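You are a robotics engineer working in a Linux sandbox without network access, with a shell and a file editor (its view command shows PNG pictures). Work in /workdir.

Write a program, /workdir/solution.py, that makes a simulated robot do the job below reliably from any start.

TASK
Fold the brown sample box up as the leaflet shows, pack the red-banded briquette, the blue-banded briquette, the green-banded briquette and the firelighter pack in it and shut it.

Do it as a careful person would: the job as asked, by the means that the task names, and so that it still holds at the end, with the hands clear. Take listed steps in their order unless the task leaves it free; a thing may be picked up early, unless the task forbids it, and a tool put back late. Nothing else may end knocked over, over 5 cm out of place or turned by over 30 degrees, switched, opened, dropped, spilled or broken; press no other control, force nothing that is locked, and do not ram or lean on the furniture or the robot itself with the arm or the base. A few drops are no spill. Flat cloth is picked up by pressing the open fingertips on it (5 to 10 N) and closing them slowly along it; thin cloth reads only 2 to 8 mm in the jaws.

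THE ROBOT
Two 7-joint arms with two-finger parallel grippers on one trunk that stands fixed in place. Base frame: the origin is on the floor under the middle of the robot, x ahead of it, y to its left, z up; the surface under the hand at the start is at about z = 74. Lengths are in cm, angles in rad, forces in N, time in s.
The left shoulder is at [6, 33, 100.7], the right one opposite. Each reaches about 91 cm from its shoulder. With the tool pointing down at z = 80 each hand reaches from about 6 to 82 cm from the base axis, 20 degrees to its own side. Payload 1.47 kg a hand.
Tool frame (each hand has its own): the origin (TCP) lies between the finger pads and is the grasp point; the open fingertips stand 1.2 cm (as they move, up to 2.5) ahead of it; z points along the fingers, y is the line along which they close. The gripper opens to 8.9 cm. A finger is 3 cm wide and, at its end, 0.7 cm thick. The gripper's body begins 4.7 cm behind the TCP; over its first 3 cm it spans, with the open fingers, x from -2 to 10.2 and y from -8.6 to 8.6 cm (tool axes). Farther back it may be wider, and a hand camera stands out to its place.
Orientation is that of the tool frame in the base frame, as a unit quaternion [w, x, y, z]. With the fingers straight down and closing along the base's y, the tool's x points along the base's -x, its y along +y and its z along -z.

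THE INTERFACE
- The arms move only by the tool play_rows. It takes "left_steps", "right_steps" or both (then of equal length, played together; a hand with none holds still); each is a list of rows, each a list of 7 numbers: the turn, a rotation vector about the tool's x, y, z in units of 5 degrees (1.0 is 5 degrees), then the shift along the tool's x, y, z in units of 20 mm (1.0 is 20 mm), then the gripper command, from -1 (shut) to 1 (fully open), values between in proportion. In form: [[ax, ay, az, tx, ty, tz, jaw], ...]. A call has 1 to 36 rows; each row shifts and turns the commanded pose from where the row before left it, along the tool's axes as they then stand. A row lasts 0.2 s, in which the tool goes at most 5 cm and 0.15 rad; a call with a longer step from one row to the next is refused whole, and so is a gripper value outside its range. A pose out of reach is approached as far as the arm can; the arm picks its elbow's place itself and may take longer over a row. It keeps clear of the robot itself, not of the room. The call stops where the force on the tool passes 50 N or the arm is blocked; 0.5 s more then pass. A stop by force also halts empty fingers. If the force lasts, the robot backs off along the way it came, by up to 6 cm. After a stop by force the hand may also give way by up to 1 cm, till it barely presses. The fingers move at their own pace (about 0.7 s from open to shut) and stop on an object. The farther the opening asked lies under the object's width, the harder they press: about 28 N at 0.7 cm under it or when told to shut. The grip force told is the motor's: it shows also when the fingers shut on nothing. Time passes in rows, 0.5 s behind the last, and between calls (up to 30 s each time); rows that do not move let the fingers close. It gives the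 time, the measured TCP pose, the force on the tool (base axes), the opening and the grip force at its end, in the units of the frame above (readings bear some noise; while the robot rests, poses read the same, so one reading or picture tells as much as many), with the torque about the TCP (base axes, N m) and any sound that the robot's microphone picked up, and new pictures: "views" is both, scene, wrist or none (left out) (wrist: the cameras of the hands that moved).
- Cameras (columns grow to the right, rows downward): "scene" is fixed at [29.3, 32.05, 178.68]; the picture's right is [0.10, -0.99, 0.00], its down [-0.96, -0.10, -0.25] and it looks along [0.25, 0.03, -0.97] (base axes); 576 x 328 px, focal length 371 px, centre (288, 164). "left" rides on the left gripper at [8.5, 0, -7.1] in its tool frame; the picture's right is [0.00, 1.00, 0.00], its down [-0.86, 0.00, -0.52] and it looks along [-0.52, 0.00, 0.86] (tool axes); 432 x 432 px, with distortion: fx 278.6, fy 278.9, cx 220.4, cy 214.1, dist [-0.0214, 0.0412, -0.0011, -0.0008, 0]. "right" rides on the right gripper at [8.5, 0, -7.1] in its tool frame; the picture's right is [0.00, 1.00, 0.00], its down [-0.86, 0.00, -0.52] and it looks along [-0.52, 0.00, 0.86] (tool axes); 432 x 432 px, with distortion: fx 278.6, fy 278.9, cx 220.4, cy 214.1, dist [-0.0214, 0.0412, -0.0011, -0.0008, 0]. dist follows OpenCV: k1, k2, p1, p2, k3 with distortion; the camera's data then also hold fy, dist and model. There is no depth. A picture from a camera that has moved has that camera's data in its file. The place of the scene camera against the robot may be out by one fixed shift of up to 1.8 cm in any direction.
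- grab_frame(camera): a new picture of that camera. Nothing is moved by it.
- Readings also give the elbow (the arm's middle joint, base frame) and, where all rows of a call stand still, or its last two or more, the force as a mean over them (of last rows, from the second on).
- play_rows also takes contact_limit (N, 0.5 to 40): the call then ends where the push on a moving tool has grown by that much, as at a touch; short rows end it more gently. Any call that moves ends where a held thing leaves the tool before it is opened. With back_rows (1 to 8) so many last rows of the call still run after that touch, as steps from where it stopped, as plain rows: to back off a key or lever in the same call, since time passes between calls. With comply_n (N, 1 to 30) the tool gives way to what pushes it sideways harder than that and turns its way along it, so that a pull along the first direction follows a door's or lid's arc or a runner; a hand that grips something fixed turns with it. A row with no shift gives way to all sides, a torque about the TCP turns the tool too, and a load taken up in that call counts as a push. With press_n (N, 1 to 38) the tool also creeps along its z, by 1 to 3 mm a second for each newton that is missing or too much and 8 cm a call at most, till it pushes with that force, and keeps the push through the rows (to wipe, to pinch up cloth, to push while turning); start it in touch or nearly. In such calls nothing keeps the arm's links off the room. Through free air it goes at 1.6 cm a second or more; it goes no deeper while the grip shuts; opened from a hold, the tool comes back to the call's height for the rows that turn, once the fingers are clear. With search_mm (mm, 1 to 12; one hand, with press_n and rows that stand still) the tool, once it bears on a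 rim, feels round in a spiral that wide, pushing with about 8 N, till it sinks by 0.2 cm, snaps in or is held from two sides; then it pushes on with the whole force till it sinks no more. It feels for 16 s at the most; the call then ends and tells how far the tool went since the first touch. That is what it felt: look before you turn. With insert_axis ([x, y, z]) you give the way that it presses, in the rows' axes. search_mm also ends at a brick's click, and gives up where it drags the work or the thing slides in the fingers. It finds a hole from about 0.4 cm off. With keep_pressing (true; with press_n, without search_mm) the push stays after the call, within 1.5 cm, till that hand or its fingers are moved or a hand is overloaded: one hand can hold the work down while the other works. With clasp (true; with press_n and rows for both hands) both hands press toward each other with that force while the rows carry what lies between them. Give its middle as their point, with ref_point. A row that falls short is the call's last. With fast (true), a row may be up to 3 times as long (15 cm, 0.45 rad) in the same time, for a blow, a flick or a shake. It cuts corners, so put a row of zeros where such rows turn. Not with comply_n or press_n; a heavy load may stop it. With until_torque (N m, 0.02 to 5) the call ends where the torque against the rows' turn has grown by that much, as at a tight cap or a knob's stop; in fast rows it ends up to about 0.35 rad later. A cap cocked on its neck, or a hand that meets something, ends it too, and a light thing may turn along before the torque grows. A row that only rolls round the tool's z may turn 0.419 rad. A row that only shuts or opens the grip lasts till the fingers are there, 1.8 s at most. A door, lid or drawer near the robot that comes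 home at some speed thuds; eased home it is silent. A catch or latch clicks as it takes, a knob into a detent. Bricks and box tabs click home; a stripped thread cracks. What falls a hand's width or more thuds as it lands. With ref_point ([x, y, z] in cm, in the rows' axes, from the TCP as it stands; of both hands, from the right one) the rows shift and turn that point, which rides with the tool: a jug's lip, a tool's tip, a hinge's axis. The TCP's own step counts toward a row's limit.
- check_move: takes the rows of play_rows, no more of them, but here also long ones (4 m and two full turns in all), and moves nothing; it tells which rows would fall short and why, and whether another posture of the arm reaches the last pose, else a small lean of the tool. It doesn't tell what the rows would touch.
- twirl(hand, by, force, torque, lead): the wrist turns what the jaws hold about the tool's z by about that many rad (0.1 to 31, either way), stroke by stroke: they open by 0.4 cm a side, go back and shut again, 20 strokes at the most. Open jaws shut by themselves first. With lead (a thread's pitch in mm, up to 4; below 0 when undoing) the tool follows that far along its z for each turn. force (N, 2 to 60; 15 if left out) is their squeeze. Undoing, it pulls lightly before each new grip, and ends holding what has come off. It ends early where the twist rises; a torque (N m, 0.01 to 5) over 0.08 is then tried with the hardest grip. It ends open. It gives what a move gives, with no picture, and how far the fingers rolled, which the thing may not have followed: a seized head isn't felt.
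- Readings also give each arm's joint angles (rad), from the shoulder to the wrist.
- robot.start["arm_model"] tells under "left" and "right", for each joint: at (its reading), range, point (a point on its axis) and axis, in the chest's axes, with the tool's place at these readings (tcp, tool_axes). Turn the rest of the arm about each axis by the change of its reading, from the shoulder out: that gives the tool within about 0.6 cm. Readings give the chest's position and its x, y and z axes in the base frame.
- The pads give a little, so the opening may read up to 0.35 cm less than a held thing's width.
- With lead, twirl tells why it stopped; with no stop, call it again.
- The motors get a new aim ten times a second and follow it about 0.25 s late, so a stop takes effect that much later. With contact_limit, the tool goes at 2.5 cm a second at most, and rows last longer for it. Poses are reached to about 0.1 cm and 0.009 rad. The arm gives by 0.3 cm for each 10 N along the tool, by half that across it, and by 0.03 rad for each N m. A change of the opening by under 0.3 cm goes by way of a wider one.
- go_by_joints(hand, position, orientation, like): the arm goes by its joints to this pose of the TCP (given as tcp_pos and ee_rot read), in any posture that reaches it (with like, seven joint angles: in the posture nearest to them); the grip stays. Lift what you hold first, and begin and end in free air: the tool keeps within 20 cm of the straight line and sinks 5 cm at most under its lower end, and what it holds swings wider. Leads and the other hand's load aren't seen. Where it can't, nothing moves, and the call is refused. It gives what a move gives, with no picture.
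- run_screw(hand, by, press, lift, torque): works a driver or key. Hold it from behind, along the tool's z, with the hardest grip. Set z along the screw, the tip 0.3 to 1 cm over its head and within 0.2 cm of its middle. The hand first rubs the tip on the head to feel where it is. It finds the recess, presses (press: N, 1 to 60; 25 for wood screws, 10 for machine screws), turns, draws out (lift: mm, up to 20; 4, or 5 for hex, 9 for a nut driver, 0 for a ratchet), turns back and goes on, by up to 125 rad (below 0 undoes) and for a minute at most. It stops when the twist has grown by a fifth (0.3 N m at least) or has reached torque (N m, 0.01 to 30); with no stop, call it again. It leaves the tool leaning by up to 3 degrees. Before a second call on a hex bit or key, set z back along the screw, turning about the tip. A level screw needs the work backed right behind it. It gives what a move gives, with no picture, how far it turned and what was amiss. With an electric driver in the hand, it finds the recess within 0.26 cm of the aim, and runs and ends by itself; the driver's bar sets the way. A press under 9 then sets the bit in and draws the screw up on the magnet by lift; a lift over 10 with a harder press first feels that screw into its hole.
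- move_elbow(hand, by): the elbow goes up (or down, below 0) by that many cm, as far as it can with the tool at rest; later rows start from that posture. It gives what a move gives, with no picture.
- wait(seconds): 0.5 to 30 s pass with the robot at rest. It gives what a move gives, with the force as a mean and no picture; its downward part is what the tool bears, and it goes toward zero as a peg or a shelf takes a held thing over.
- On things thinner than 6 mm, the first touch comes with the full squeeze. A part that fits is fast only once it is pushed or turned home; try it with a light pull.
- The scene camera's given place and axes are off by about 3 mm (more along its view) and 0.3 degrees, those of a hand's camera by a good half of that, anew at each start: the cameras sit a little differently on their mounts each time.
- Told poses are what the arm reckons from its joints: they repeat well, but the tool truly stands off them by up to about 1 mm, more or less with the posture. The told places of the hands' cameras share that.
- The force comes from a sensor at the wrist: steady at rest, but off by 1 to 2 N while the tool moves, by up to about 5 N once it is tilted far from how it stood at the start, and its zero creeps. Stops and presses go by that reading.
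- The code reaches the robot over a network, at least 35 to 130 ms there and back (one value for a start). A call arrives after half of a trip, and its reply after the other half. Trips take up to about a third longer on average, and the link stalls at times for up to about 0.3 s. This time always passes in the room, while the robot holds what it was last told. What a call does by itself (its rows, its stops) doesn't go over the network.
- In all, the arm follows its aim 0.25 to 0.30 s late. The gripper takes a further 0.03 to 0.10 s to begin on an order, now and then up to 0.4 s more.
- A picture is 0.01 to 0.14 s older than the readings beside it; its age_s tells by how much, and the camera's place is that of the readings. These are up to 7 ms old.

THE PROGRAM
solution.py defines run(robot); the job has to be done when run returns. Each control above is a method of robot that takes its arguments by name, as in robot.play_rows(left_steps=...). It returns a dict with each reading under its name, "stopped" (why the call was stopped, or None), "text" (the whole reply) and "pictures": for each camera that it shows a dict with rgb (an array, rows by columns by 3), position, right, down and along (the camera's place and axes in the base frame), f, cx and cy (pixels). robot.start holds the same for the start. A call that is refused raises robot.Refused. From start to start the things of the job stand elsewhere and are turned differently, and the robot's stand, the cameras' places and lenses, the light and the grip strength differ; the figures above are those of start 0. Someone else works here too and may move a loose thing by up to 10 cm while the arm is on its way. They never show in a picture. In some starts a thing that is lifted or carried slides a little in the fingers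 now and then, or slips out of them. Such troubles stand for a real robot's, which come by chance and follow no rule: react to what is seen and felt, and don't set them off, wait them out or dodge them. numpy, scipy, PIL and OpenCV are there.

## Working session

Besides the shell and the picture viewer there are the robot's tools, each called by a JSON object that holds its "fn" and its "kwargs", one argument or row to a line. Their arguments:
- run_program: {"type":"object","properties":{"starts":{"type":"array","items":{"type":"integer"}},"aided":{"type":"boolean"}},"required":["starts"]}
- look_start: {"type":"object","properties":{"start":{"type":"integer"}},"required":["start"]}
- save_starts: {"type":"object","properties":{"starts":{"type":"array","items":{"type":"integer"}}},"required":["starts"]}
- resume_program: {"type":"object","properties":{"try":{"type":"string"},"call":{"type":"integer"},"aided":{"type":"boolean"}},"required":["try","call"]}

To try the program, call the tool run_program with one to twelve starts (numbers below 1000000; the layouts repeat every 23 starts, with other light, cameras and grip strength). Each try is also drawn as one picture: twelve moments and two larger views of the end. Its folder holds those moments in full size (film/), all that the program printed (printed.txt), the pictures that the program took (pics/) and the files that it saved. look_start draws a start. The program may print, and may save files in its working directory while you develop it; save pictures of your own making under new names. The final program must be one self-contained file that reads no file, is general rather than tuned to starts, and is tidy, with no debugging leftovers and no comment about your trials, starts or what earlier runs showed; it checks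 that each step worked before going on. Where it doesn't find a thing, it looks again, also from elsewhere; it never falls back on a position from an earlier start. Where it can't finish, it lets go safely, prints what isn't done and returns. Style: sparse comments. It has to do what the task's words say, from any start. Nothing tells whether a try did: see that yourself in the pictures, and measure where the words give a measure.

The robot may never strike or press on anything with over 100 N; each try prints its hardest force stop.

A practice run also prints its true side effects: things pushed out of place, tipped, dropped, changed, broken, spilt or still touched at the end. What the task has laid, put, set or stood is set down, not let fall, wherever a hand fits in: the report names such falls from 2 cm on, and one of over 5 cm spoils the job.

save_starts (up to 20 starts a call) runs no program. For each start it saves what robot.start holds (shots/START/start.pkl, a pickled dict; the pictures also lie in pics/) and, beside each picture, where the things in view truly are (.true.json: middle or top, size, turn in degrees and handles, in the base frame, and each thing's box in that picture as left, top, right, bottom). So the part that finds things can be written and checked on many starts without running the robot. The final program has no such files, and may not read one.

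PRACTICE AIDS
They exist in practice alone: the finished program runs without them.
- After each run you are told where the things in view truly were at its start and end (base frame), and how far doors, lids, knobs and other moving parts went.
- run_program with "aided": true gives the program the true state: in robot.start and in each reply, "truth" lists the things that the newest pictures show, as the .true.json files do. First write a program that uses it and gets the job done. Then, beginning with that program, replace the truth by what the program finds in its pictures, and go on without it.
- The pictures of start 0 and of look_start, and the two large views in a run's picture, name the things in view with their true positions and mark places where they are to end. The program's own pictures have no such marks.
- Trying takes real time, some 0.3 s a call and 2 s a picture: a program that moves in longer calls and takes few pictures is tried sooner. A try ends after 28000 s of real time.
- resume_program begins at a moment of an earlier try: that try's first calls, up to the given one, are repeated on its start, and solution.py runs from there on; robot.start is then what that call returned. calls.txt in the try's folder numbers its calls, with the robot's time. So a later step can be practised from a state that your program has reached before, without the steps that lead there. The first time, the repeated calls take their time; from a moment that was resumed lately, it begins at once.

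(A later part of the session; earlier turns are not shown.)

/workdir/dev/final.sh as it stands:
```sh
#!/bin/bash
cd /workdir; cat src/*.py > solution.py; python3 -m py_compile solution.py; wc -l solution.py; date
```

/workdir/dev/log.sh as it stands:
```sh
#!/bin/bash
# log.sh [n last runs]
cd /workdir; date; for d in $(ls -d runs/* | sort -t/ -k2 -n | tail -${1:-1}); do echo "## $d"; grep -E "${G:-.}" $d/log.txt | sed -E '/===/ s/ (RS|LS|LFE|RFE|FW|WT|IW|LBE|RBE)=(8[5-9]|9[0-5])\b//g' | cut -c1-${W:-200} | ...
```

{"fn": "resume_program", "kwargs": {
  "try": "053_start247",
  "call": 117,
  "aided": true
}}

```text
start 247: the program ran to its end; ended at 390 s after 105 calls; force stops 0; side effects: sample box left side is still touched; picture: runs/059_start247/film.png
truly, at the start (base frame, cm): brown sample box middle [52.0, 18.3, 74.1], turned -107.0 degrees; red-banded briquette middle [41.3, 37.4, 75.7], turned 11.0 degrees; brown sample box inside top [52.2, 18.2, 74.3], turned -107.0 degrees; blue-banded briquette middle [48.3, 51.9, 75.7], turned -177.0 degrees; green-banded briquette middle [53.2, 37.5, 75.7], turned 18.0 degrees; firelighter pack middle [65.7, 43.3, 75.3], turned 174.0 degrees; brown sample box right side middle [48.4, 6.2, 74.1], turned to 0.0 degrees (shut 90.0, open 0.0); brown sample box right front ear middle [38.8, 9.1, 74.1], turned to -0.0 degrees (shut 90.0, open 0.0); brown sample box right back ear middle [57.8, 3.4, 74.1], turned to 0.0 degrees (shut 90.0, open 0.0); brown sample box front wall middle [42.6, 21.1, 74.1], turned to -0.0 degrees (shut 90.0, open 0.0); brown sample box wall top middle [39.9, 21.9, 74.1], turned to -0.0 degrees (shut 90.0, open 0.0); brown sample box back wall middle [61.5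, 15.5, 74.1], turned to -0.0 degrees (shut 90.0, open 0.0); brown sample box inner wall middle [37.3, 22.7, 74.1], turned to -0.0 degrees (shut 90.0, open 0.0); brown sample box left front ear middle [46.1, 33.2, 74.1], turned to -0.0 degrees (shut 90.0, open 0.0); brown sample box right lid wing middle [67.4, 1.6, 74.1], turned to 0.0 degrees (shut 90.0, open 0.0); brown sample box lid middle [70.4, 12.8, 74.1], turned to -0.0 degrees (shut 90.0, open 0.0)
truly, at the end (base frame, cm): brown sample box middle [47.7, 14.2, 74.1], turned -90.0 degrees; red-banded briquette middle [41.3, 37.4, 75.7], turned 11.0 degrees; brown sample box inside top [47.9, 14.2, 74.3], turned -90.0 degrees; blue-banded briquette middle [48.3, 51.9, 75.7], turned -177.0 degrees; green-banded briquette middle [53.2, 37.5, 75.7], turned 18.0 degrees; firelighter pack middle [65.7, 43.3, 75.3], turned 174.0 degrees; brown sample box left side middle [47.7, 24.4, 76.6], turned to 89.9 degrees (shut 90.0, open 0.0); brown sample box left back ear middle [55.4, 21.7, 76.6], turned to 78.4 degrees (shut 90.0, open 0.0); brown sample box left front ear middle [40.0, 21.5, 76.6], turned to 77.5 degrees (shut 90.0, open 0.0); brown sample box back wall middle [57.6, 14.2, 74.1], turned to 0.1 degrees (shut 90.0, open 0.0); brown sample box left lid wing middle [67.3, 25.8, 74.2], turned to 0.1 degrees (shut 90.0, open 0.0); brown sample box front wall middle [37.9, 14.2, 74.2], turned to -0.0 degrees (shut 90.0, open 0.0); brown sample box right back ear middle [55.4, 6.4, 76.9], turned to 77.5 degrees (shut 90.0, open 0.0); brown sample box lid middle [67.0, 14.2, 74.2], turned to -0.1 degrees (shut 90.0, open 0.0); brown sample box wall top middle [35.1, 14.2, 74.2], turned to 0.0 degrees (shut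 90.0, open 0.0); brown sample box right side middle [47.7, 3.7, 76.6], turned to 82.4 degrees (shut 90.0, open 0.0)
truly, parts that move: brown sample box right side turns from 90 (shut) to 0 (open) degrees: 0 at the start, 0 to 161.1 on the way, 82.4 at the end; brown sample box right front ear turns from 90 (shut) to 0 (open) degrees: -0 at the start, -78.7 to 143.5 on the way, 77.6 at the end; brown sample box right back ear turns from 90 (shut) to 0 (open) degrees: 0 at the start, -78.6 to 143.2 on the way, 77.5 at the end; brown sample box front wall turns from 90 (shut) to 0 (open) degrees: -0 at the start, -0.3 to -0 on the way, -0 at the end; brown sample box wall top turns from 90 (shut) to 0 (open) degrees: -0 at the start, -0 to -0 on the way, 0 at the end; brown sample box back wall turns from 90 (shut) to 0 (open) degrees: -0 at the start, -0.1 to 0.1 on the way, 0.1 at the end; brown sample box inner wall turns from 90 (shut) to 0 (open) degrees: -0 at the start, -0 to -0 on the way, 0 at the end; brown sample box left front ear turns from 90 (shut) to 0 (open) degrees: -0 at the start, -78.8 to 143.3 on the way, 77.5 at the end
```

```bash
cd /workdir && G='^[0-9]+ \[|===|Trouble|>>' dev/log.sh 1
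```

```text
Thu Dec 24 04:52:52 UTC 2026
## runs/059_start247
225s === 5 the left back ear box(38.7,16.7,-91) RFE=-40 RBE=-40 LBE=-41 rF[ 3 -1 15]
0 [3.0, 89.1] [ 0.2  0.2 -0.2] 0.9099999999999966
20 [19.1, 89.2] [ 0.2  0.3 -0.1] 1.1599999999999966
40 [36.5, 89.2] [ 0.4  0.5 -0.2] 1.5600000000000023
60 [58.6, 89.4] [1.2 0.6 0. ] 1.8699999999999903
80 [81.8, 89.3] [0.8 0.3 0.1] 2.230000000000004
100 [100.2, 89.5] [0.8 0.3 0.2] 2.509999999999991
150 [144.9, 83.6] [ 0.4 -0.6  0.3] 1.6499999999999915
282s === 6 the left front ear box(47.4,14.1,-90) LS=83 RFE=-40 LFE=-41 RBE=-40 LBE=79 rF[ 1 -2 12]
0 [5.5, 85.2] [-0.3  0.5  0. ] 0.8299999999999983
20 [19.9, 85.2] [0.3 0.1 0.2] 1.230000000000004
40 [35.3, 85.6] [-0.4  0.2  0.2] 1.5600000000000023
60 [54.7, 86.2] [-0.3  0.5  0. ] 1.9099999999999966
80 [77.0, 86.3] [-0.5  0.4  0.1] 2.219999999999999
100 [95.7, 86.3] [-0.7  0.   0.5] 2.469999999999999
150 [143.3, 84.1] [-0.5 -0.7  0.3] 1.6199999999999903
309s === 7 the right back ear box(47.5,14.1,-90) LS=82 RFE=-40 LFE=78 RBE=-40 LBE=78 rF[ 0 -1 12]
0 [6.8, 89.1] [-0.3 -0.9  0.2] 0.8999999999999915
20 [21.4, 89.1] [-0.2 -0.3  0.6] 1.2099999999999937
40 [36.9, 89.1] [-0.2 -0.4  0.2] 1.5699999999999932
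60 [57.8, 89.2] [ 0.4 -0.2  0.8] 1.9500000000000028
80 [80.2, 88.8] [0.7 0.3 0.2] 2.319999999999993
100 [98.9, 88.4] [1.2 0.  0.2] 2.569999999999993
150 [143.2, 82.7] [-0.5  0.7  0.1] 1.6599999999999966
362s === 8 the right front ear box(47.7,14.2,-90) RS=83 RFE=-40 LFE=78 RBE=78 LBE=78 lF[ 0 -2 12]
0 [6.2, 85.5] [ 0.  -0.4  0. ] 0.8499999999999943
20 [20.7, 85.5] [-0.1  0.1  0.4] 1.230000000000004
40 [36.0, 86.2] [-0.3 -0.4  0.4] 1.5600000000000023
60 [54.9, 87.5] [-0.8 -0.4 -0.1] 1.8900000000000006
80 [78.3, 87.8] [-0.7  0.   0.9] 2.269999999999996
100 [97.1, 87.8] [-1.2 -0.3  0.4] 2.549999999999997
150 [143.5, 84.0] [-0.6  0.6  0.8] 1.6700000000000017
390s === DONE box(47.7,14.2,-90) RS=82 RFE=78 LFE=78 RBE=78 LBE=78 lF[-1 -1 11]
```

```bash
cd /workdir && dev/final.sh && rm -rf tmp/src_060 && cp -r src tmp/src_060; grep -c "truth\|open(" solution.py
```

```text
1381 solution.py
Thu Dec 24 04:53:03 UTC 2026
0
```

{"fn": "run_program", "kwargs": {
  "starts": [2000,2001,2002,2003,2004,2005,2006,2007,2008,2009,2010,2011]
}}

```text
start 2000: the program ran to its end; ended at 892 s after 485 calls; force stops 0; side effects: none; picture: runs/060_start2000/film.png
truly, at the start (base frame, cm): brown sample box middle [52.7, 20.4, 74.1], turned -100.0 degrees; red-banded briquette middle [44.3, 49.5, 75.7], turned -73.0 degrees; brown sample box inside top [52.9, 20.3, 74.3], turned -100.0 degrees; blue-banded briquette middle [54.1, 54.0, 75.7], turned -64.0 degrees; green-banded briquette middle [57.1, 41.8, 75.7], turned -2.0 degrees; firelighter pack middle [67.5, 42.1, 75.3], turned 82.0 degrees; brown sample box right front ear middle [40.7, 9.7, 74.1], turned to -0.0 degrees (shut 90.0, open 0.0); brown sample box left front ear middle [45.1,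 34.5, 74.1], turned to -0.0 degrees (shut 90.0, open 0.0); brown sample box right side middle [50.6, 7.9, 74.1], turned to 0.0 degrees (shut 90.0, open 0.0); brown sample box wall top middle [40.3, 22.5, 74.1], turned to -0.0 degrees (shut 90.0, open 0.0); brown sample box front wall middle [43.0, 22.1, 74.1], turned to -0.0 degrees (shut 90.0, open 0.0); brown sample box left side middle [54.9, 32.8, 74.1], turned to 0.0 degrees (shut 90.0, open 0.0); brown sample box inner wall middle [37.6, 23.0, 74.1], turned to -0.0 degrees (shut 90.0, open 0.0); brown sample box right back ear middle [60.2, 6.2, 74.1], turned to 0.0 degrees (shut 90.0, open 0.0); brown sample box left back ear middle [64.6, 31.1, 74.1], turned to 0.0 degrees (shut 90.0, open 0.0); brown sample box back wall middle [62.5, 18.6, 74.1], turned to -0.0 degrees (shut 90.0, open 0.0)
truly, at the end (base frame, cm): brown sample box middle [49.7, 18.7, 74.1], turned 91.0 degrees; red-banded briquette middle [49.8, 12.2, 76.1], turned -179.0 degrees; brown sample box inside top [49.5, 18.7, 74.3], turned 91.0 degrees; blue-banded briquette middle [49.8, 15.7, 76.1], turned 1.0 degrees; green-banded briquette middle [49.5, 20.0, 76.1], turned 0.0 degrees; firelighter pack middle [49.6, 25.1, 75.6], turned 1.0 degrees; folded green t-shirt middle [60.7, -17.0, 77.1], turned -89.0 degrees; brown sample box left lid wing middle [49.4, 9.0, 77.3], turned to 90.4 degrees (shut 90.0, open 0.0); brown sample box left side middle [49.8, 8.5, 76.6], turned to 89.6 degrees (shut 90.0, open 0.0); brown sample box left back ear middle [42.7, 11.2, 76.6], turned to 89.8 degrees (shut 90.0, open 0.0); folded green t-shirt middle [61.0, -16.6, 75.0], turned -91.0 degrees; brown sample box right lid wing middle [49.2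, 28.4, 77.3], turned to 89.8 degrees (shut 90.0, open 0.0); brown sample box right side middle [49.6, 28.9, 76.6], turned to 89.5 degrees (shut 90.0, open 0.0); brown sample box right back ear middle [42.5, 26.0, 76.6], turned to 89.8 degrees (shut 90.0, open 0.0); brown sample box lid middle [49.0, 18.7, 79.2], turned to 91.6 degrees (shut 90.0, open 0.0); brown sample box back wall middle [42.2, 18.6, 76.6], turned to 87.4 degrees (shut 90.0, open 0.0)
truly, parts that move: brown sample box right front ear turns from 90 (shut) to 0 (open) degrees: -0 at the start, -78.4 to 143.7 on the way, 89.6 at the end; brown sample box left front ear turns from 90 (shut) to 0 (open) degrees: -0 at the start, -78.9 to 146.2 on the way, 89.6 at the end; brown sample box right side turns from 90 (shut) to 0 (open) degrees: 0 at the start, 0 to 161 on the way, 89.5 at the end; brown sample box wall top turns from 90 (shut) to 0 (open) degrees: -0 at the start, -0 to 96.1 on the way, 84.4 at the end; brown sample box front wall turns from 90 (shut) to 0 (open) degrees: -0 at the start, -0.2 to 90.6 on the way, 89.4 at the end; brown sample box left side turns from 90 (shut) to 0 (open) degrees: 0 at the start, 0 to 161.3 on the way, 89.6 at the end; brown sample box inner wall turns from 90 (shut) to 0 (open) degrees: -0 at the start, -0 to 106.2 on the way, 94.7 at the end; brown sample box right back ear turns from 90 (shut) to 0 (open) degrees: 0 at the start, -78.3 to 168.6 on the way, 89.8 at the end

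start 2001: the program ran to its end; ended at 979 s after 517 calls; force stops 0; side effects: none; picture: runs/060_start2001/film.png
truly, at the start (base frame, cm): brown sample box middle [54.4, 17.7, 74.1], turned -95.0 degrees; red-banded briquette middle [46.5, 36.4, 75.7], turned -24.0 degrees; brown sample box inside top [54.5, 17.6, 74.3], turned -95.0 degrees; blue-banded briquette middle [53.5, 46.6, 75.7], turned -35.0 degrees; green-banded briquette middle [66.3, 36.1, 75.7], turned -9.0 degrees; firelighter pack middle [70.2, 46.2, 75.3], turned -40.0 degrees; brown sample box right front ear middle [43.3, 6.0, 74.1], turned to -0.0 degrees (shut 90.0, open 0.0); brown sample box right side middle [53.2, 5.1, 74.1], turned to 0.0 degrees (shut 90.0, open 0.0); brown sample box front wall middle [44.5, 18.5, 74.1], turned to -0.0 degrees (shut 90.0, open 0.0); brown sample box wall top middle [41.7, 18.8, 74.1], turned to -0.0 degrees (shut 90.0, open 0.0); brown sample box inner wall middle [39.0, 19.0, 74.1], turned to -0.0 degrees (shut 90.0, open 0.0); brown sample box right back ear middle [63.0, 4.2, 74.1], turned to 0.0 degrees (shut 90.0, open 0.0); brown sample box back wall middle [64.2, 16.8, 74.1], turned to -0.0 degrees (shut 90.0, open 0.0); brown sample box right lid wing middle [72.8, 4.4, 74.1], turned to 0.0 degrees (shut 90.0, open 0.0); brown sample box left front ear middle [45.5, 31.1, 74.1], turned to -0.0 degrees (shut 90.0, open 0.0); brown sample box left side middle [55.5, 30.2, 74.1], turned to 0.0 degrees (shut 90.0, open 0.0)
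truly, at the end (base frame, cm): brown sample box middle [49.6, 13.7, 74.1], turned 91.0 degrees; red-banded briquette middle [49.8, 6.8, 76.1], turned 1.0 degrees; brown sample box inside top [49.4, 13.6, 74.3], turned 91.0 degrees; blue-banded briquette middle [49.7, 10.3, 76.1], turned 1.0 degrees; green-banded briquette middle [49.5, 13.8, 76.1], turned 1.0 degrees; firelighter pack middle [49.7, 19.3, 75.6], turned 1.0 degrees; brown sample box left lid wing middle [49.3, 3.9, 77.3], turned to 89.9 degrees (shut 90.0, open 0.0); brown sample box left side middle [49.7, 3.5, 76.6], turned to 89.6 degrees (shut 90.0, open 0.0); folded green t-shirt middle [65.7, -21.9, 77.1], turned -89.0 degrees; brown sample box left back ear middle [42.6, 6.1, 76.6], turned to 89.7 degrees (shut 90.0, open 0.0); folded green t-shirt middle [66.0, -21.5, 75.0], turned -91.0 degrees; brown sample box right lid wing middle [49.1, 23.3, 77.3], turned to 90.5 degrees (shut 90.0, open 0.0); brown sample box right side middle [49.4, 23.8, 76.6], turned to 89.6 degrees (shut 90.0, open 0.0); brown sample box lid middle [48.9, 13.6, 79.1], turned to 92.0 degrees (shut 90.0, open 0.0); brown sample box right back ear middle [42.4, 21.0, 76.6], turned to 89.6 degrees (shut 90.0, open 0.0); brown sample box back wall middle [42.1, 13.5, 76.6], turned to 87.4 degrees (shut 90.0, open 0.0)
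truly, parts that move: brown sample box right front ear turns from 90 (shut) to 0 (open) degrees: -0 at the start, -77.7 to 145.2 on the way, 89.6 at the end; brown sample box right side turns from 90 (shut) to 0 (open) degrees: 0 at the start, 0 to 160.8 on the way, 89.6 at the end; brown sample box front wall turns from 90 (shut) to 0 (open) degrees: -0 at the start, -0.2 to 90.6 on the way, 89.4 at the end; brown sample box wall top turns from 90 (shut) to 0 (open) degrees: -0 at the start, -0 to 97.5 on the way, 85.4 at the end; brown sample box inner wall turns from 90 (shut) to 0 (open) degrees: -0 at the start, -0 to 107.5 on the way, 93.7 at the end; brown sample box right back ear turns from 90 (shut) to 0 (open) degrees: 0 at the start, -77.7 to 169.3 on the way, 89.6 at the end; brown sample box back wall turns from 90 (shut) to 0 (open) degrees: -0 at the start, -0.1 to 87.4 on the way, 87.4 at the end; brown sample box right lid wing turns from 90 (shut) to 0 (open) degrees: 0 at the start, 0 to 166.1 on the way, 90.5 at the end

start 2002: the program ran to its end; ended at 905 s after 497 calls; force stops 0; side effects: none; picture: runs/060_start2002/film.png
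truly, at the start (base frame, cm): brown sample box middle [43.4, 14.3, 74.1], turned -88.0 degrees; red-banded briquette middle [45.7, 33.5, 75.7], turned -168.0 degrees; brown sample box inside top [43.6, 14.3, 74.3], turned -88.0 degrees; blue-banded briquette middle [41.9, 40.3, 75.7], turned 3.0 degrees; green-banded briquette middle [55.9, 43.3, 75.7], turned -123.0 degrees; firelighter pack middle [69.2, 38.3, 75.3], turned -142.0 degrees; brown sample box right side middle [44.0, 1.7, 74.1], turned to 0.0 degrees (shut 90.0, open 0.0); brown sample box right back ear middle [53.8, 2.1, 74.1], turned to 0.0 degrees (shut 90.0, open 0.0); brown sample box right front ear middle [34.0, 1.3, 74.1], turned to -0.0 degrees (shut 90.0, open 0.0); brown sample box back wall middle [53.3, 14.7, 74.1], turned to -0.0 degrees (shut 90.0, open 0.0); brown sample box front wall middle [33.6, 13.9, 74.1], turned to -0.0 degrees (shut 90.0, open 0.0); brown sample box right lid wing middle [63.4, 3.6, 74.1], turned to 0.0 degrees (shut 90.0, open 0.0); brown sample box wall top middle [30.8, 13.8, 74.1], turned to -0.0 degrees (shut 90.0, open 0.0); brown sample box lid middle [62.7, 15.1, 74.1], turned to -0.0 degrees (shut 90.0, open 0.0); brown sample box inner wall middle [28.1, 13.6, 74.1], turned to -0.0 degrees (shut 90.0, open 0.0); brown sample box left side middle [42.9, 26.9, 74.1], turned to 0.0 degrees (shut 90.0, open 0.0)
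truly, at the end (base frame, cm): brown sample box middle [49.7, 8.6, 74.1], turned 90.0 degrees; red-banded briquette middle [49.8, 1.9, 76.0], turned -180.0 degrees; brown sample box inside top [49.5, 8.6, 74.3], turned 90.0 degrees; blue-banded briquette middle [49.6, 5.4, 76.0], turned 1.0 degrees; green-banded briquette middle [49.3, 8.8, 76.0], turned -179.0 degrees; firelighter pack middle [49.6, 14.2, 75.6], turned -180.0 degrees; folded green t-shirt middle [60.7, -27.0, 77.1], turned -89.0 degrees; brown sample box left lid wing middle [49.3, -1.2, 77.3], turned to 89.4 degrees (shut 90.0, open 0.0); brown sample box left side middle [49.7, -1.6, 76.6], turned to 89.6 degrees (shut 90.0, open 0.0); brown sample box left back ear middle [42.6, 1.1, 76.6], turned to 90.0 degrees (shut 90.0, open 0.0); folded green t-shirt middle [61.0, -26.6, 75.0], turned -91.0 degrees; brown sample box right lid wing middle [49.2, 18.2, 77.3], turned to 90.9 degrees (shut 90.0, open 0.0); brown sample box right side middle [49.6, 18.7, 76.6], turned to 89.6 degrees (shut 90.0, open 0.0); brown sample box right back ear middle [42.5, 15.9, 76.6], turned to 90.1 degrees (shut 90.0, open 0.0); brown sample box lid middle [48.9, 8.6, 79.1], turned to 91.9 degrees (shut 90.0, open 0.0); brown sample box back wall middle [42.1, 8.5, 76.6], turned to 87.4 degrees (shut 90.0, open 0.0)
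truly, parts that move: brown sample box right side turns from 90 (shut) to 0 (open) degrees: 0 at the start, 0 to 161 on the way, 89.6 at the end; brown sample box right back ear turns from 90 (shut) to 0 (open) degrees: 0 at the start, -78.4 to 169.7 on the way, 90.1 at the end; brown sample box right front ear turns from 90 (shut) to 0 (open) degrees: -0 at the start, -78.4 to 146.1 on the way, 89.6 at the end; brown sample box back wall turns from 90 (shut) to 0 (open) degrees: -0 at the start, -0.1 to 87.4 on the way, 87.4 at the end; brown sample box front wall turns from 90 (shut) to 0 (open) degrees: -0 at the start, -0.4 to 90.5 on the way, 89.4 at the end; brown sample box right lid wing turns from 90 (shut) to 0 (open) degrees: 0 at the start, 0 to 166.6 on the way, 90.9 at the end; brown sample box wall top turns from 90 (shut) to 0 (open) degrees: -0 at the start, -0 to 96.8 on the way, 86.3 at the end; brown sample box lid turns from 90 (shut) to 0 (open) degrees: -0 at the start, -2.2 to 92.2 on the way, 91.9 at the end

start 2003: the program ran to its end; ended at 957 s after 510 calls; force stops 0; side effects: none; picture: runs/060_start2003/film.png
truly, at the start (base frame, cm): brown sample box middle [52.2, 15.7, 74.1], turned -70.0 degrees; red-banded briquette middle [39.8, 41.3, 75.7], turned -179.0 degrees; brown sample box inside top [52.4, 15.8, 74.3], turned -70.0 degrees; blue-banded briquette middle [51.2, 45.8, 75.7], turned -114.0 degrees; green-banded briquette middle [55.3, 37.3, 75.7], turned -2.0 degrees; firelighter pack middle [69.1, 44.4, 75.3], turned 160.0 degrees; brown sample box right front ear middle [47.1, 0.5, 74.1], turned to -0.0 degrees (shut 90.0, open 0.0); brown sample box front wall middle [42.9, 12.4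, 74.1], turned to -0.0 degrees (shut 90.0, open 0.0); brown sample box wall top middle [40.3, 11.4, 74.1], turned to -0.0 degrees (shut 90.0, open 0.0); brown sample box inner wall middle [37.7, 10.5, 74.1], turned to -0.0 degrees (shut 90.0, open 0.0); brown sample box right side middle [56.5, 3.9, 74.1], turned to 0.0 degrees (shut 90.0, open 0.0); brown sample box left front ear middle [38.5, 24.1, 74.1], turned to -0.0 degrees (shut 90.0, open 0.0); brown sample box right back ear middle [65.8, 7.3, 74.1], turned to 0.0 degrees (shut 90.0, open 0.0); brown sample box back wall middle [61.5, 19.1, 74.1], turned to -0.0 degrees (shut 90.0, open 0.0); brown sample box left side middle [47.9, 27.6, 74.1], turned to 0.0 degrees (shut 90.0, open 0.0); brown sample box left back ear middle [57.1, 31.0, 74.1], turned to 0.0 degrees (shut 90.0, open 0.0)
truly, at the end (base frame, cm): brown sample box middle [49.5, 13.7, 74.1], turned 90.0 degrees; red-banded briquette middle [49.6, 6.8, 76.1], turned -179.0 degrees; brown sample box inside top [49.3, 13.7, 74.3], turned 90.0 degrees; blue-banded briquette middle [49.4, 10.4, 76.1], turned -179.0 degrees; green-banded briquette middle [49.3, 14.4, 76.1], turned 1.0 degrees; firelighter pack middle [49.4, 19.7, 75.6], turned -180.0 degrees; folded green t-shirt middle [60.7, -22.0, 77.1], turned -89.0 degrees; brown sample box left lid wing middle [49.2, 4.0, 77.3], turned to 91.0 degrees (shut 90.0, open 0.0); brown sample box left side middle [49.6, 3.5, 76.6], turned to 90.3 degrees (shut 90.0, open 0.0); brown sample box left back ear middle [42.5, 6.2, 76.6], turned to 90.2 degrees (shut 90.0, open 0.0); folded green t-shirt middle [61.0, -21.5, 75.0], turned -91.0 degrees; brown sample box right lid wing middle [49.0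, 23.4, 77.3], turned to 90.7 degrees (shut 90.0, open 0.0); brown sample box right side middle [49.4, 23.8, 76.6], turned to 89.6 degrees (shut 90.0, open 0.0); brown sample box lid middle [48.8, 13.7, 79.2], turned to 91.7 degrees (shut 90.0, open 0.0); brown sample box right back ear middle [42.4, 21.0, 76.6], turned to 90.0 degrees (shut 90.0, open 0.0); brown sample box back wall middle [42.0, 13.6, 76.6], turned to 87.4 degrees (shut 90.0, open 0.0)
truly, parts that move: brown sample box right front ear turns from 90 (shut) to 0 (open) degrees: -0 at the start, -78.9 to 144.7 on the way, 89.6 at the end; brown sample box front wall turns from 90 (shut) to 0 (open) degrees: -0 at the start, -0.2 to 90.6 on the way, 89.4 at the end; brown sample box wall top turns from 90 (shut) to 0 (open) degrees: -0 at the start, -0 to 97.2 on the way, 85.1 at the end; brown sample box inner wall turns from 90 (shut) to 0 (open) degrees: -0 at the start, -0 to 105.2 on the way, 94 at the end; brown sample box right side turns from 90 (shut) to 0 (open) degrees: 0 at the start, 0 to 161.1 on the way, 89.6 at the end; brown sample box left front ear turns from 90 (shut) to 0 (open) degrees: -0 at the start, -78.8 to 145.7 on the way, 89.6 at the end; brown sample box right back ear turns from 90 (shut) to 0 (open) degrees: 0 at the start, -78.8 to 168.3 on the way, 90 at the end; brown sample box back wall turns from 90 (shut) to 0 (open) degrees: -0 at the start, -0.1 to 87.4 on the way, 87.4 at the end

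start 2004: the program ran to its end; ended at 981 s after 542 calls; force stops 0; side effects: none; picture: runs/060_start2004/film.png
truly, at the start (base frame, cm): brown sample box middle [57.8, 9.8, 74.1], turned -63.0 degrees; red-banded briquette middle [66.0, 44.3, 75.7], turned -70.0 degrees; brown sample box inside top [58.0, 9.9, 74.3], turned -63.0 degrees; blue-banded briquette middle [48.4, 53.2, 75.7], turned -37.0 degrees; green-banded briquette middle [39.6, 32.9, 75.7], turned 89.0 degrees; firelighter pack middle [47.4, 31.0, 75.3], turned 115.0 degrees; brown sample box inner wall middle [44.1, 2.7, 74.1], turned to -0.0 degrees (shut 90.0, open 0.0); brown sample box wall top middle [46.6, 4.0, 74.1], turned to -0.0 degrees (shut 90.0, open 0.0); brown sample box front wall middle [49.0, 5.3, 74.1], turned to -0.0 degrees (shut 90.0, open 0.0); brown sample box right front ear middle [54.7, -6.0, 74.1], turned to -0.0 degrees (shut 90.0, open 0.0); brown sample box right side middle [63.6, -1.4, 74.1], turned to 0.0 degrees (shut 90.0, open 0.0); brown sample box left front ear middle [43.1, 16.4, 74.1], turned to -0.0 degrees (shut 90.0, open 0.0); brown sample box left side middle [52.0, 21.0, 74.1], turned to 0.0 degrees (shut 90.0, open 0.0); brown sample box back wall middle [66.6, 14.4, 74.1], turned to -0.0 degrees (shut 90.0, open 0.0); brown sample box right back ear middle [72.3, 3.2, 74.1], turned to 0.0 degrees (shut 90.0, open 0.0); folded green t-shirt middle [60.7, -27.0, 77.1], turned -89.0 degrees
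truly, at the end (base frame, cm): brown sample box middle [49.5, 8.7, 74.1], turned 91.0 degrees; red-banded briquette middle [49.8, 2.3, 76.1], turned 2.0 degrees; brown sample box inside top [49.3, 8.7, 74.3], turned 91.0 degrees; blue-banded briquette middle [49.2, 6.1, 76.0], turned 1.0 degrees; green-banded briquette middle [49.2, 9.5, 76.0], turned -179.0 degrees; firelighter pack middle [49.4, 14.7, 75.6], turned -179.0 degrees; folded green t-shirt middle [60.7, -27.0, 77.1], turned -89.0 degrees; brown sample box left lid wing middle [49.2, -1.0, 77.2], turned to 91.7 degrees (shut 90.0, open 0.0); brown sample box left side middle [49.7, -1.5, 76.6], turned to 89.5 degrees (shut 90.0, open 0.0); brown sample box left back ear middle [42.5, 1.2, 76.6], turned to 89.8 degrees (shut 90.0, open 0.0); folded green t-shirt middle [61.0, -26.6, 75.0], turned -91.0 degrees; brown sample box right lid wing middle [48.9, 18.4, 77.2], turned to 90.5 degrees (shut 90.0, open 0.0); brown sample box right side middle [49.3, 18.9, 76.6], turned to 89.5 degrees (shut 90.0, open 0.0); brown sample box right back ear middle [42.3, 16.0, 76.6], turned to 89.9 degrees (shut 90.0, open 0.0); brown sample box lid middle [48.8, 8.7, 79.1], turned to 92.3 degrees (shut 90.0, open 0.0); brown sample box back wall middle [42.0, 8.6, 76.6], turned to 87.4 degrees (shut 90.0, open 0.0)
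truly, parts that move: brown sample box inner wall turns from 90 (shut) to 0 (open) degrees: -0 at the start, -0 to 107.7 on the way, 93.5 at the end; brown sample box wall top turns from 90 (shut) to 0 (open) degrees: -0 at the start, -0 to 97.1 on the way, 85.6 at the end; brown sample box front wall turns from 90 (shut) to 0 (open) degrees: -0 at the start, -0.2 to 90.6 on the way, 89.4 at the end; brown sample box right front ear turns from 90 (shut) to 0 (open) degrees: -0 at the start, -78.8 to 141.9 on the way, 89.6 at the end; brown sample box right side turns from 90 (shut) to 0 (open) degrees: 0 at the start, 0 to 161.2 on the way, 89.5 at the end; brown sample box left front ear turns from 90 (shut) to 0 (open) degrees: -0 at the start, -78.9 to 144.4 on the way, 89.6 at the end; brown sample box left side turns from 90 (shut) to 0 (open) degrees: 0 at the start, 0 to 161.4 on the way, 89.5 at the end; brown sample box back wall turns from 90 (shut) to 0 (open) degrees: -0 at the start, -0.1 to 87.4 on the way, 87.4 at the end

start 2005: the program ran to its end; ended at 930 s after 497 calls; force stops 0; side effects: none; picture: runs/060_start2005/film.png
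truly, at the start (base frame, cm): brown sample box middle [53.1, 6.2, 74.1], turned -108.0 degrees; red-banded briquette middle [47.2, 29.7, 75.7], turned -3.0 degrees; brown sample box inside top [53.2, 6.2, 74.3], turned -108.0 degrees; blue-banded briquette middle [40.9, 45.5, 75.7], turned 52.0 degrees; green-banded briquette middle [63.8, 30.6, 75.7], turned -13.0 degrees; firelighter pack middle [50.7, 43.2, 75.3], turned 96.0 degrees; brown sample box right front ear middle [39.7, -2.8, 74.1], turned to -0.0 degrees (shut 90.0, open 0.0); brown sample box front wall middle [43.6, 9.2, 74.1], turned to -0.0 degrees (shut 90.0, open 0.0); brown sample box right side middle [49.2, -5.8, 74.1], turned to 0.0 degrees (shut 90.0, open 0.0); brown sample box wall top middle [41.0, 10.1, 74.1], turned to -0.0 degrees (shut 90.0, open 0.0); brown sample box inner wall middle [38.4, 10.9, 74.1], turned to 0.0 degrees (shut 90.0, open 0.0); brown sample box right back ear middle [58.6, -8.8, 74.1], turned to 0.0 degrees (shut 90.0, open 0.0); brown sample box back wall middle [62.5, 3.2, 74.1], turned to -0.0 degrees (shut 90.0, open 0.0); brown sample box left front ear middle [47.4, 21.2, 74.1], turned to -0.0 degrees (shut 90.0, open 0.0); brown sample box left side middle [56.9, 18.2, 74.1], turned to 0.0 degrees (shut 90.0, open 0.0); brown sample box left back ear middle [66.2, 15.2, 74.1], turned to 0.0 degrees (shut 90.0, open 0.0)
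truly, at the end (base frame, cm): brown sample box middle [49.9, 8.6, 74.1], turned 91.0 degrees; red-banded briquette middle [49.7, 1.7, 76.1], turned 1.0 degrees; brown sample box inside top [49.8, 8.6, 74.3], turned 91.0 degrees; blue-banded briquette middle [50.0, 5.3, 76.1], turned 1.0 degrees; green-banded briquette middle [49.8, 9.3, 76.1], turned 1.0 degrees; firelighter pack middle [50.2, 14.5, 75.6], turned 1.0 degrees; folded green t-shirt middle [60.7, -27.0, 77.1], turned -89.0 degrees; brown sample box left lid wing middle [49.6, -1.1, 77.3], turned to 91.6 degrees (shut 90.0, open 0.0); brown sample box left side middle [50.0, -1.6, 76.6], turned to 89.5 degrees (shut 90.0, open 0.0); brown sample box left back ear middle [42.9, 1.1, 76.6], turned to 89.7 degrees (shut 90.0, open 0.0); folded green t-shirt middle [61.0, -26.6, 75.0], turned -91.0 degrees; brown sample box right lid wing middle [49.5, 18.2, 77.3], turned to 91.3 degrees (shut 90.0, open 0.0); brown sample box right side middle [49.8, 18.8, 76.6], turned to 89.6 degrees (shut 90.0, open 0.0); brown sample box right back ear middle [42.8, 15.9, 76.6], turned to 89.8 degrees (shut 90.0, open 0.0); brown sample box lid middle [49.2, 8.6, 79.2], turned to 91.5 degrees (shut 90.0, open 0.0); brown sample box back wall middle [42.4, 8.5, 76.6], turned to 87.4 degrees (shut 90.0, open 0.0)
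truly, parts that move: brown sample box right front ear turns from 90 (shut) to 0 (open) degrees: -0 at the start, -78.8 to 144.2 on the way, 89.6 at the end; brown sample box front wall turns from 90 (shut) to 0 (open) degrees: -0 at the start, -0.3 to 90.6 on the way, 89.4 at the end; brown sample box right side turns from 90 (shut) to 0 (open) degrees: 0 at the start, 0 to 161.2 on the way, 89.6 at the end; brown sample box wall top turns from 90 (shut) to 0 (open) degrees: -0 at the start, -0 to 97.6 on the way, 86.1 at the end; brown sample box inner wall turns from 90 (shut) to 0 (open) degrees: 0 at the start, 0 to 106.3 on the way, 93 at the end; brown sample box right back ear turns from 90 (shut) to 0 (open) degrees: 0 at the start, -78.9 to 168.4 on the way, 89.8 at the end; brown sample box back wall turns from 90 (shut) to 0 (open) degrees: -0 at the start, -0.1 to 87.4 on the way, 87.4 at the end; brown sample box left front ear turns from 90 (shut) to 0 (open) degrees: -0 at the start, -78.9 to 145.4 on the way, 89.6 at the end

start 2006: the program ran to its end; ended at 895 s after 503 calls; force stops 0; side effects: none; picture: runs/060_start2006/film.png
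truly, at the start (base frame, cm): brown sample box middle [53.7, 6.8, 74.1], turned -96.0 degrees; red-banded briquette middle [41.2, 46.7, 75.7], turned 137.0 degrees; brown sample box inside top [53.8, 6.8, 74.3], turned -96.0 degrees; blue-banded briquette middle [70.8, 41.6, 75.7], turned -82.0 degrees; green-banded briquette middle [52.3, 36.7, 75.7], turned 144.0 degrees; firelighter pack middle [62.9, 47.1, 75.3], turned -75.0 degrees; brown sample box front wall middle [43.8, 7.8, 74.1], turned to -0.0 degrees (shut 90.0, open 0.0); brown sample box wall top middle [41.1, 8.1, 74.1], turned to -0.0 degrees (shut 90.0, open 0.0); brown sample box inner wall middle [38.3, 8.3, 74.1], turned to -0.0 degrees (shut 90.0, open 0.0); brown sample box left front ear middle [45.0, 20.3, 74.1], turned to -0.0 degrees (shut 90.0, open 0.0); brown sample box right front ear middle [42.5, -4.7, 74.1], turned to -0.0 degrees (shut 90.0, open 0.0); brown sample box left side middle [54.9, 19.4, 74.1], turned to 0.0 degrees (shut 90.0, open 0.0); brown sample box right side middle [52.4, -5.7, 74.1], turned to 0.0 degrees (shut 90.0, open 0.0); brown sample box back wall middle [63.5, 5.8, 74.1], turned to -0.0 degrees (shut 90.0, open 0.0); brown sample box left back ear middle [64.7, 18.4, 74.1], turned to 0.0 degrees (shut 90.0, open 0.0); brown sample box right back ear middle [62.2, -6.7, 74.1], turned to 0.0 degrees (shut 90.0, open 0.0)
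truly, at the end (base frame, cm): brown sample box middle [49.4, 8.5, 74.1], turned 91.0 degrees; red-banded briquette middle [49.5, 1.5, 76.1], turned -179.0 degrees; brown sample box inside top [49.2, 8.5, 74.3], turned 91.0 degrees; blue-banded briquette middle [49.0, 4.9, 76.1], turned 1.0 degrees; green-banded briquette middle [49.1, 9.1, 76.1], turned -179.0 degrees; firelighter pack middle [49.3, 14.5, 75.6], turned 1.0 degrees; folded green t-shirt middle [60.7, -27.0, 77.1], turned -89.0 degrees; brown sample box left lid wing middle [49.1, -1.2, 77.3], turned to 89.8 degrees (shut 90.0, open 0.0); brown sample box left side middle [49.5, -1.6, 76.6], turned to 89.5 degrees (shut 90.0, open 0.0); brown sample box left back ear middle [42.3, 1.0, 76.6], turned to 89.4 degrees (shut 90.0, open 0.0); folded green t-shirt middle [61.0, -26.6, 75.0], turned -91.0 degrees; brown sample box right lid wing middle [48.8, 18.2, 77.3], turned to 90.1 degrees (shut 90.0, open 0.0); brown sample box right side middle [49.2, 18.7, 76.6], turned to 89.6 degrees (shut 90.0, open 0.0); brown sample box right back ear middle [42.2, 15.9, 76.6], turned to 89.4 degrees (shut 90.0, open 0.0); brown sample box lid middle [48.6, 8.5, 79.2], turned to 91.6 degrees (shut 90.0, open 0.0); brown sample box back wall middle [41.8, 8.4, 76.6], turned to 87.3 degrees (shut 90.0, open 0.0)
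truly, parts that move: brown sample box front wall turns from 90 (shut) to 0 (open) degrees: -0 at the start, -0.3 to 90.6 on the way, 89.4 at the end; brown sample box wall top turns from 90 (shut) to 0 (open) degrees: -0 at the start, -0 to 97.1 on the way, 86.6 at the end; brown sample box inner wall turns from 90 (shut) to 0 (open) degrees: -0 at the start, -0 to 107.7 on the way, 92.5 at the end; brown sample box left front ear turns from 90 (shut) to 0 (open) degrees: -0 at the start, -78.9 to 142.9 on the way, 89.6 at the end; brown sample box right front ear turns from 90 (shut) to 0 (open) degrees: -0 at the start, -78.4 to 145.8 on the way, 89.6 at the end; brown sample box left side turns from 90 (shut) to 0 (open) degrees: 0 at the start, 0 to 161.3 on the way, 89.5 at the end; brown sample box right side turns from 90 (shut) to 0 (open) degrees: 0 at the start, 0 to 161 on the way, 89.6 at the end; brown sample box back wall turns from 90 (shut) to 0 (open) degrees: -0 at the start, -0 to 87.3 on the way, 87.3 at the end

start 2007: the program ran to its end; ended at 976 s after 542 calls; force stops 0; side effects: none; picture: runs/060_start2007/film.png
truly, at the start (base frame, cm): brown sample box middle [47.6, 15.9, 74.1], turned -111.0 degrees; red-banded briquette middle [41.8, 37.1, 75.7], turned 142.0 degrees; brown sample box inside top [47.8, 15.9, 74.3], turned -111.0 degrees; blue-banded briquette middle [53.6, 53.5, 75.7], turned 2.0 degrees; green-banded briquette middle [62.3, 59.4, 75.7], turned 178.0 degrees; firelighter pack middle [62.1, 40.7, 75.3], turned -23.0 degrees; brown sample box right side middle [43.1, 4.1, 74.1], turned to 0.0 degrees (shut 90.0, open 0.0); brown sample box right back ear middle [52.3, 0.7, 74.1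], turned to 0.0 degrees (shut 90.0, open 0.0); brown sample box right front ear middle [33.8, 7.7, 74.1], turned to -0.0 degrees (shut 90.0, open 0.0); brown sample box right lid wing middle [61.8, -1.8, 74.1], turned to 0.0 degrees (shut 90.0, open 0.0); brown sample box back wall middle [56.8, 12.4, 74.1], turned to -0.0 degrees (shut 90.0, open 0.0); brown sample box front wall middle [38.4, 19.4, 74.1], turned to -0.0 degrees (shut 90.0, open 0.0); brown sample box lid middle [65.6, 9.1, 74.1], turned to 0.0 degrees (shut 90.0, open 0.0); brown sample box wall top middle [35.8, 20.4, 74.1], turned to -0.0 degrees (shut 90.0, open 0.0); folded green t-shirt middle [60.7, -22.0, 77.1], turned -89.0 degrees; brown sample box inner wall middle [33.2, 21.4, 74.1], turned to -0.0 degrees (shut 90.0, open 0.0)
truly, at the end (base frame, cm): brown sample box middle [49.7, 13.8, 74.1], turned 90.0 degrees; red-banded briquette middle [49.5, 6.7, 76.1], turned -180.0 degrees; brown sample box inside top [49.5, 13.8, 74.3], turned 90.0 degrees; blue-banded briquette middle [49.5, 10.7, 76.1], turned 0.0 degrees; green-banded briquette middle [49.6, 14.2, 76.1], turned 180.0 degrees; firelighter pack middle [49.8, 19.6, 75.6], turned 0.0 degrees; folded green t-shirt middle [60.7, -22.0, 77.1], turned -89.0 degrees; brown sample box left lid wing middle [49.3, 4.1, 77.3], turned to 90.5 degrees (shut 90.0, open 0.0); brown sample box left side middle [49.7, 3.7, 76.6], turned to 89.6 degrees (shut 90.0, open 0.0); brown sample box left back ear middle [42.6, 6.4, 76.6], turned to 89.5 degrees (shut 90.0, open 0.0); folded green t-shirt middle [61.0, -21.6, 75.0], turned -91.0 degrees; brown sample box right lid wing middle [49.3, 23.5, 77.3], turned to 90.7 degrees (shut 90.0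, open 0.0); brown sample box right side middle [49.7, 24.0, 76.6], turned to 89.6 degrees (shut 90.0, open 0.0); brown sample box right back ear middle [42.6, 21.2, 76.6], turned to 89.5 degrees (shut 90.0, open 0.0); brown sample box lid middle [49.0, 13.8, 79.2], turned to 91.6 degrees (shut 90.0, open 0.0); brown sample box back wall middle [42.1, 13.8, 76.6], turned to 87.3 degrees (shut 90.0, open 0.0)
truly, parts that move: brown sample box right side turns from 90 (shut) to 0 (open) degrees: 0 at the start, 0 to 161.2 on the way, 89.6 at the end; brown sample box right back ear turns from 90 (shut) to 0 (open) degrees: 0 at the start, -78.8 to 168.2 on the way, 89.5 at the end; brown sample box right front ear turns from 90 (shut) to 0 (open) degrees: -0 at the start, -78.9 to 144.6 on the way, 89.6 at the end; brown sample box right lid wing turns from 90 (shut) to 0 (open) degrees: 0 at the start, 0 to 167.4 on the way, 90.7 at the end; brown sample box back wall turns from 90 (shut) to 0 (open) degrees: -0 at the start, -0.1 to 87.3 on the way, 87.3 at the end; brown sample box front wall turns from 90 (shut) to 0 (open) degrees: -0 at the start, -0.2 to 90.6 on the way, 89.4 at the end; brown sample box lid turns from 90 (shut) to 0 (open) degrees: 0 at the start, -2.2 to 92.2 on the way, 91.6 at the end; brown sample box wall top turns from 90 (shut) to 0 (open) degrees: -0 at the start, -0 to 97.4 on the way, 84.7 at the end

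start 2008: the program ran to its end; ended at 944 s after 527 calls; force stops 0; side effects: none; picture: runs/060_start2008/film.png
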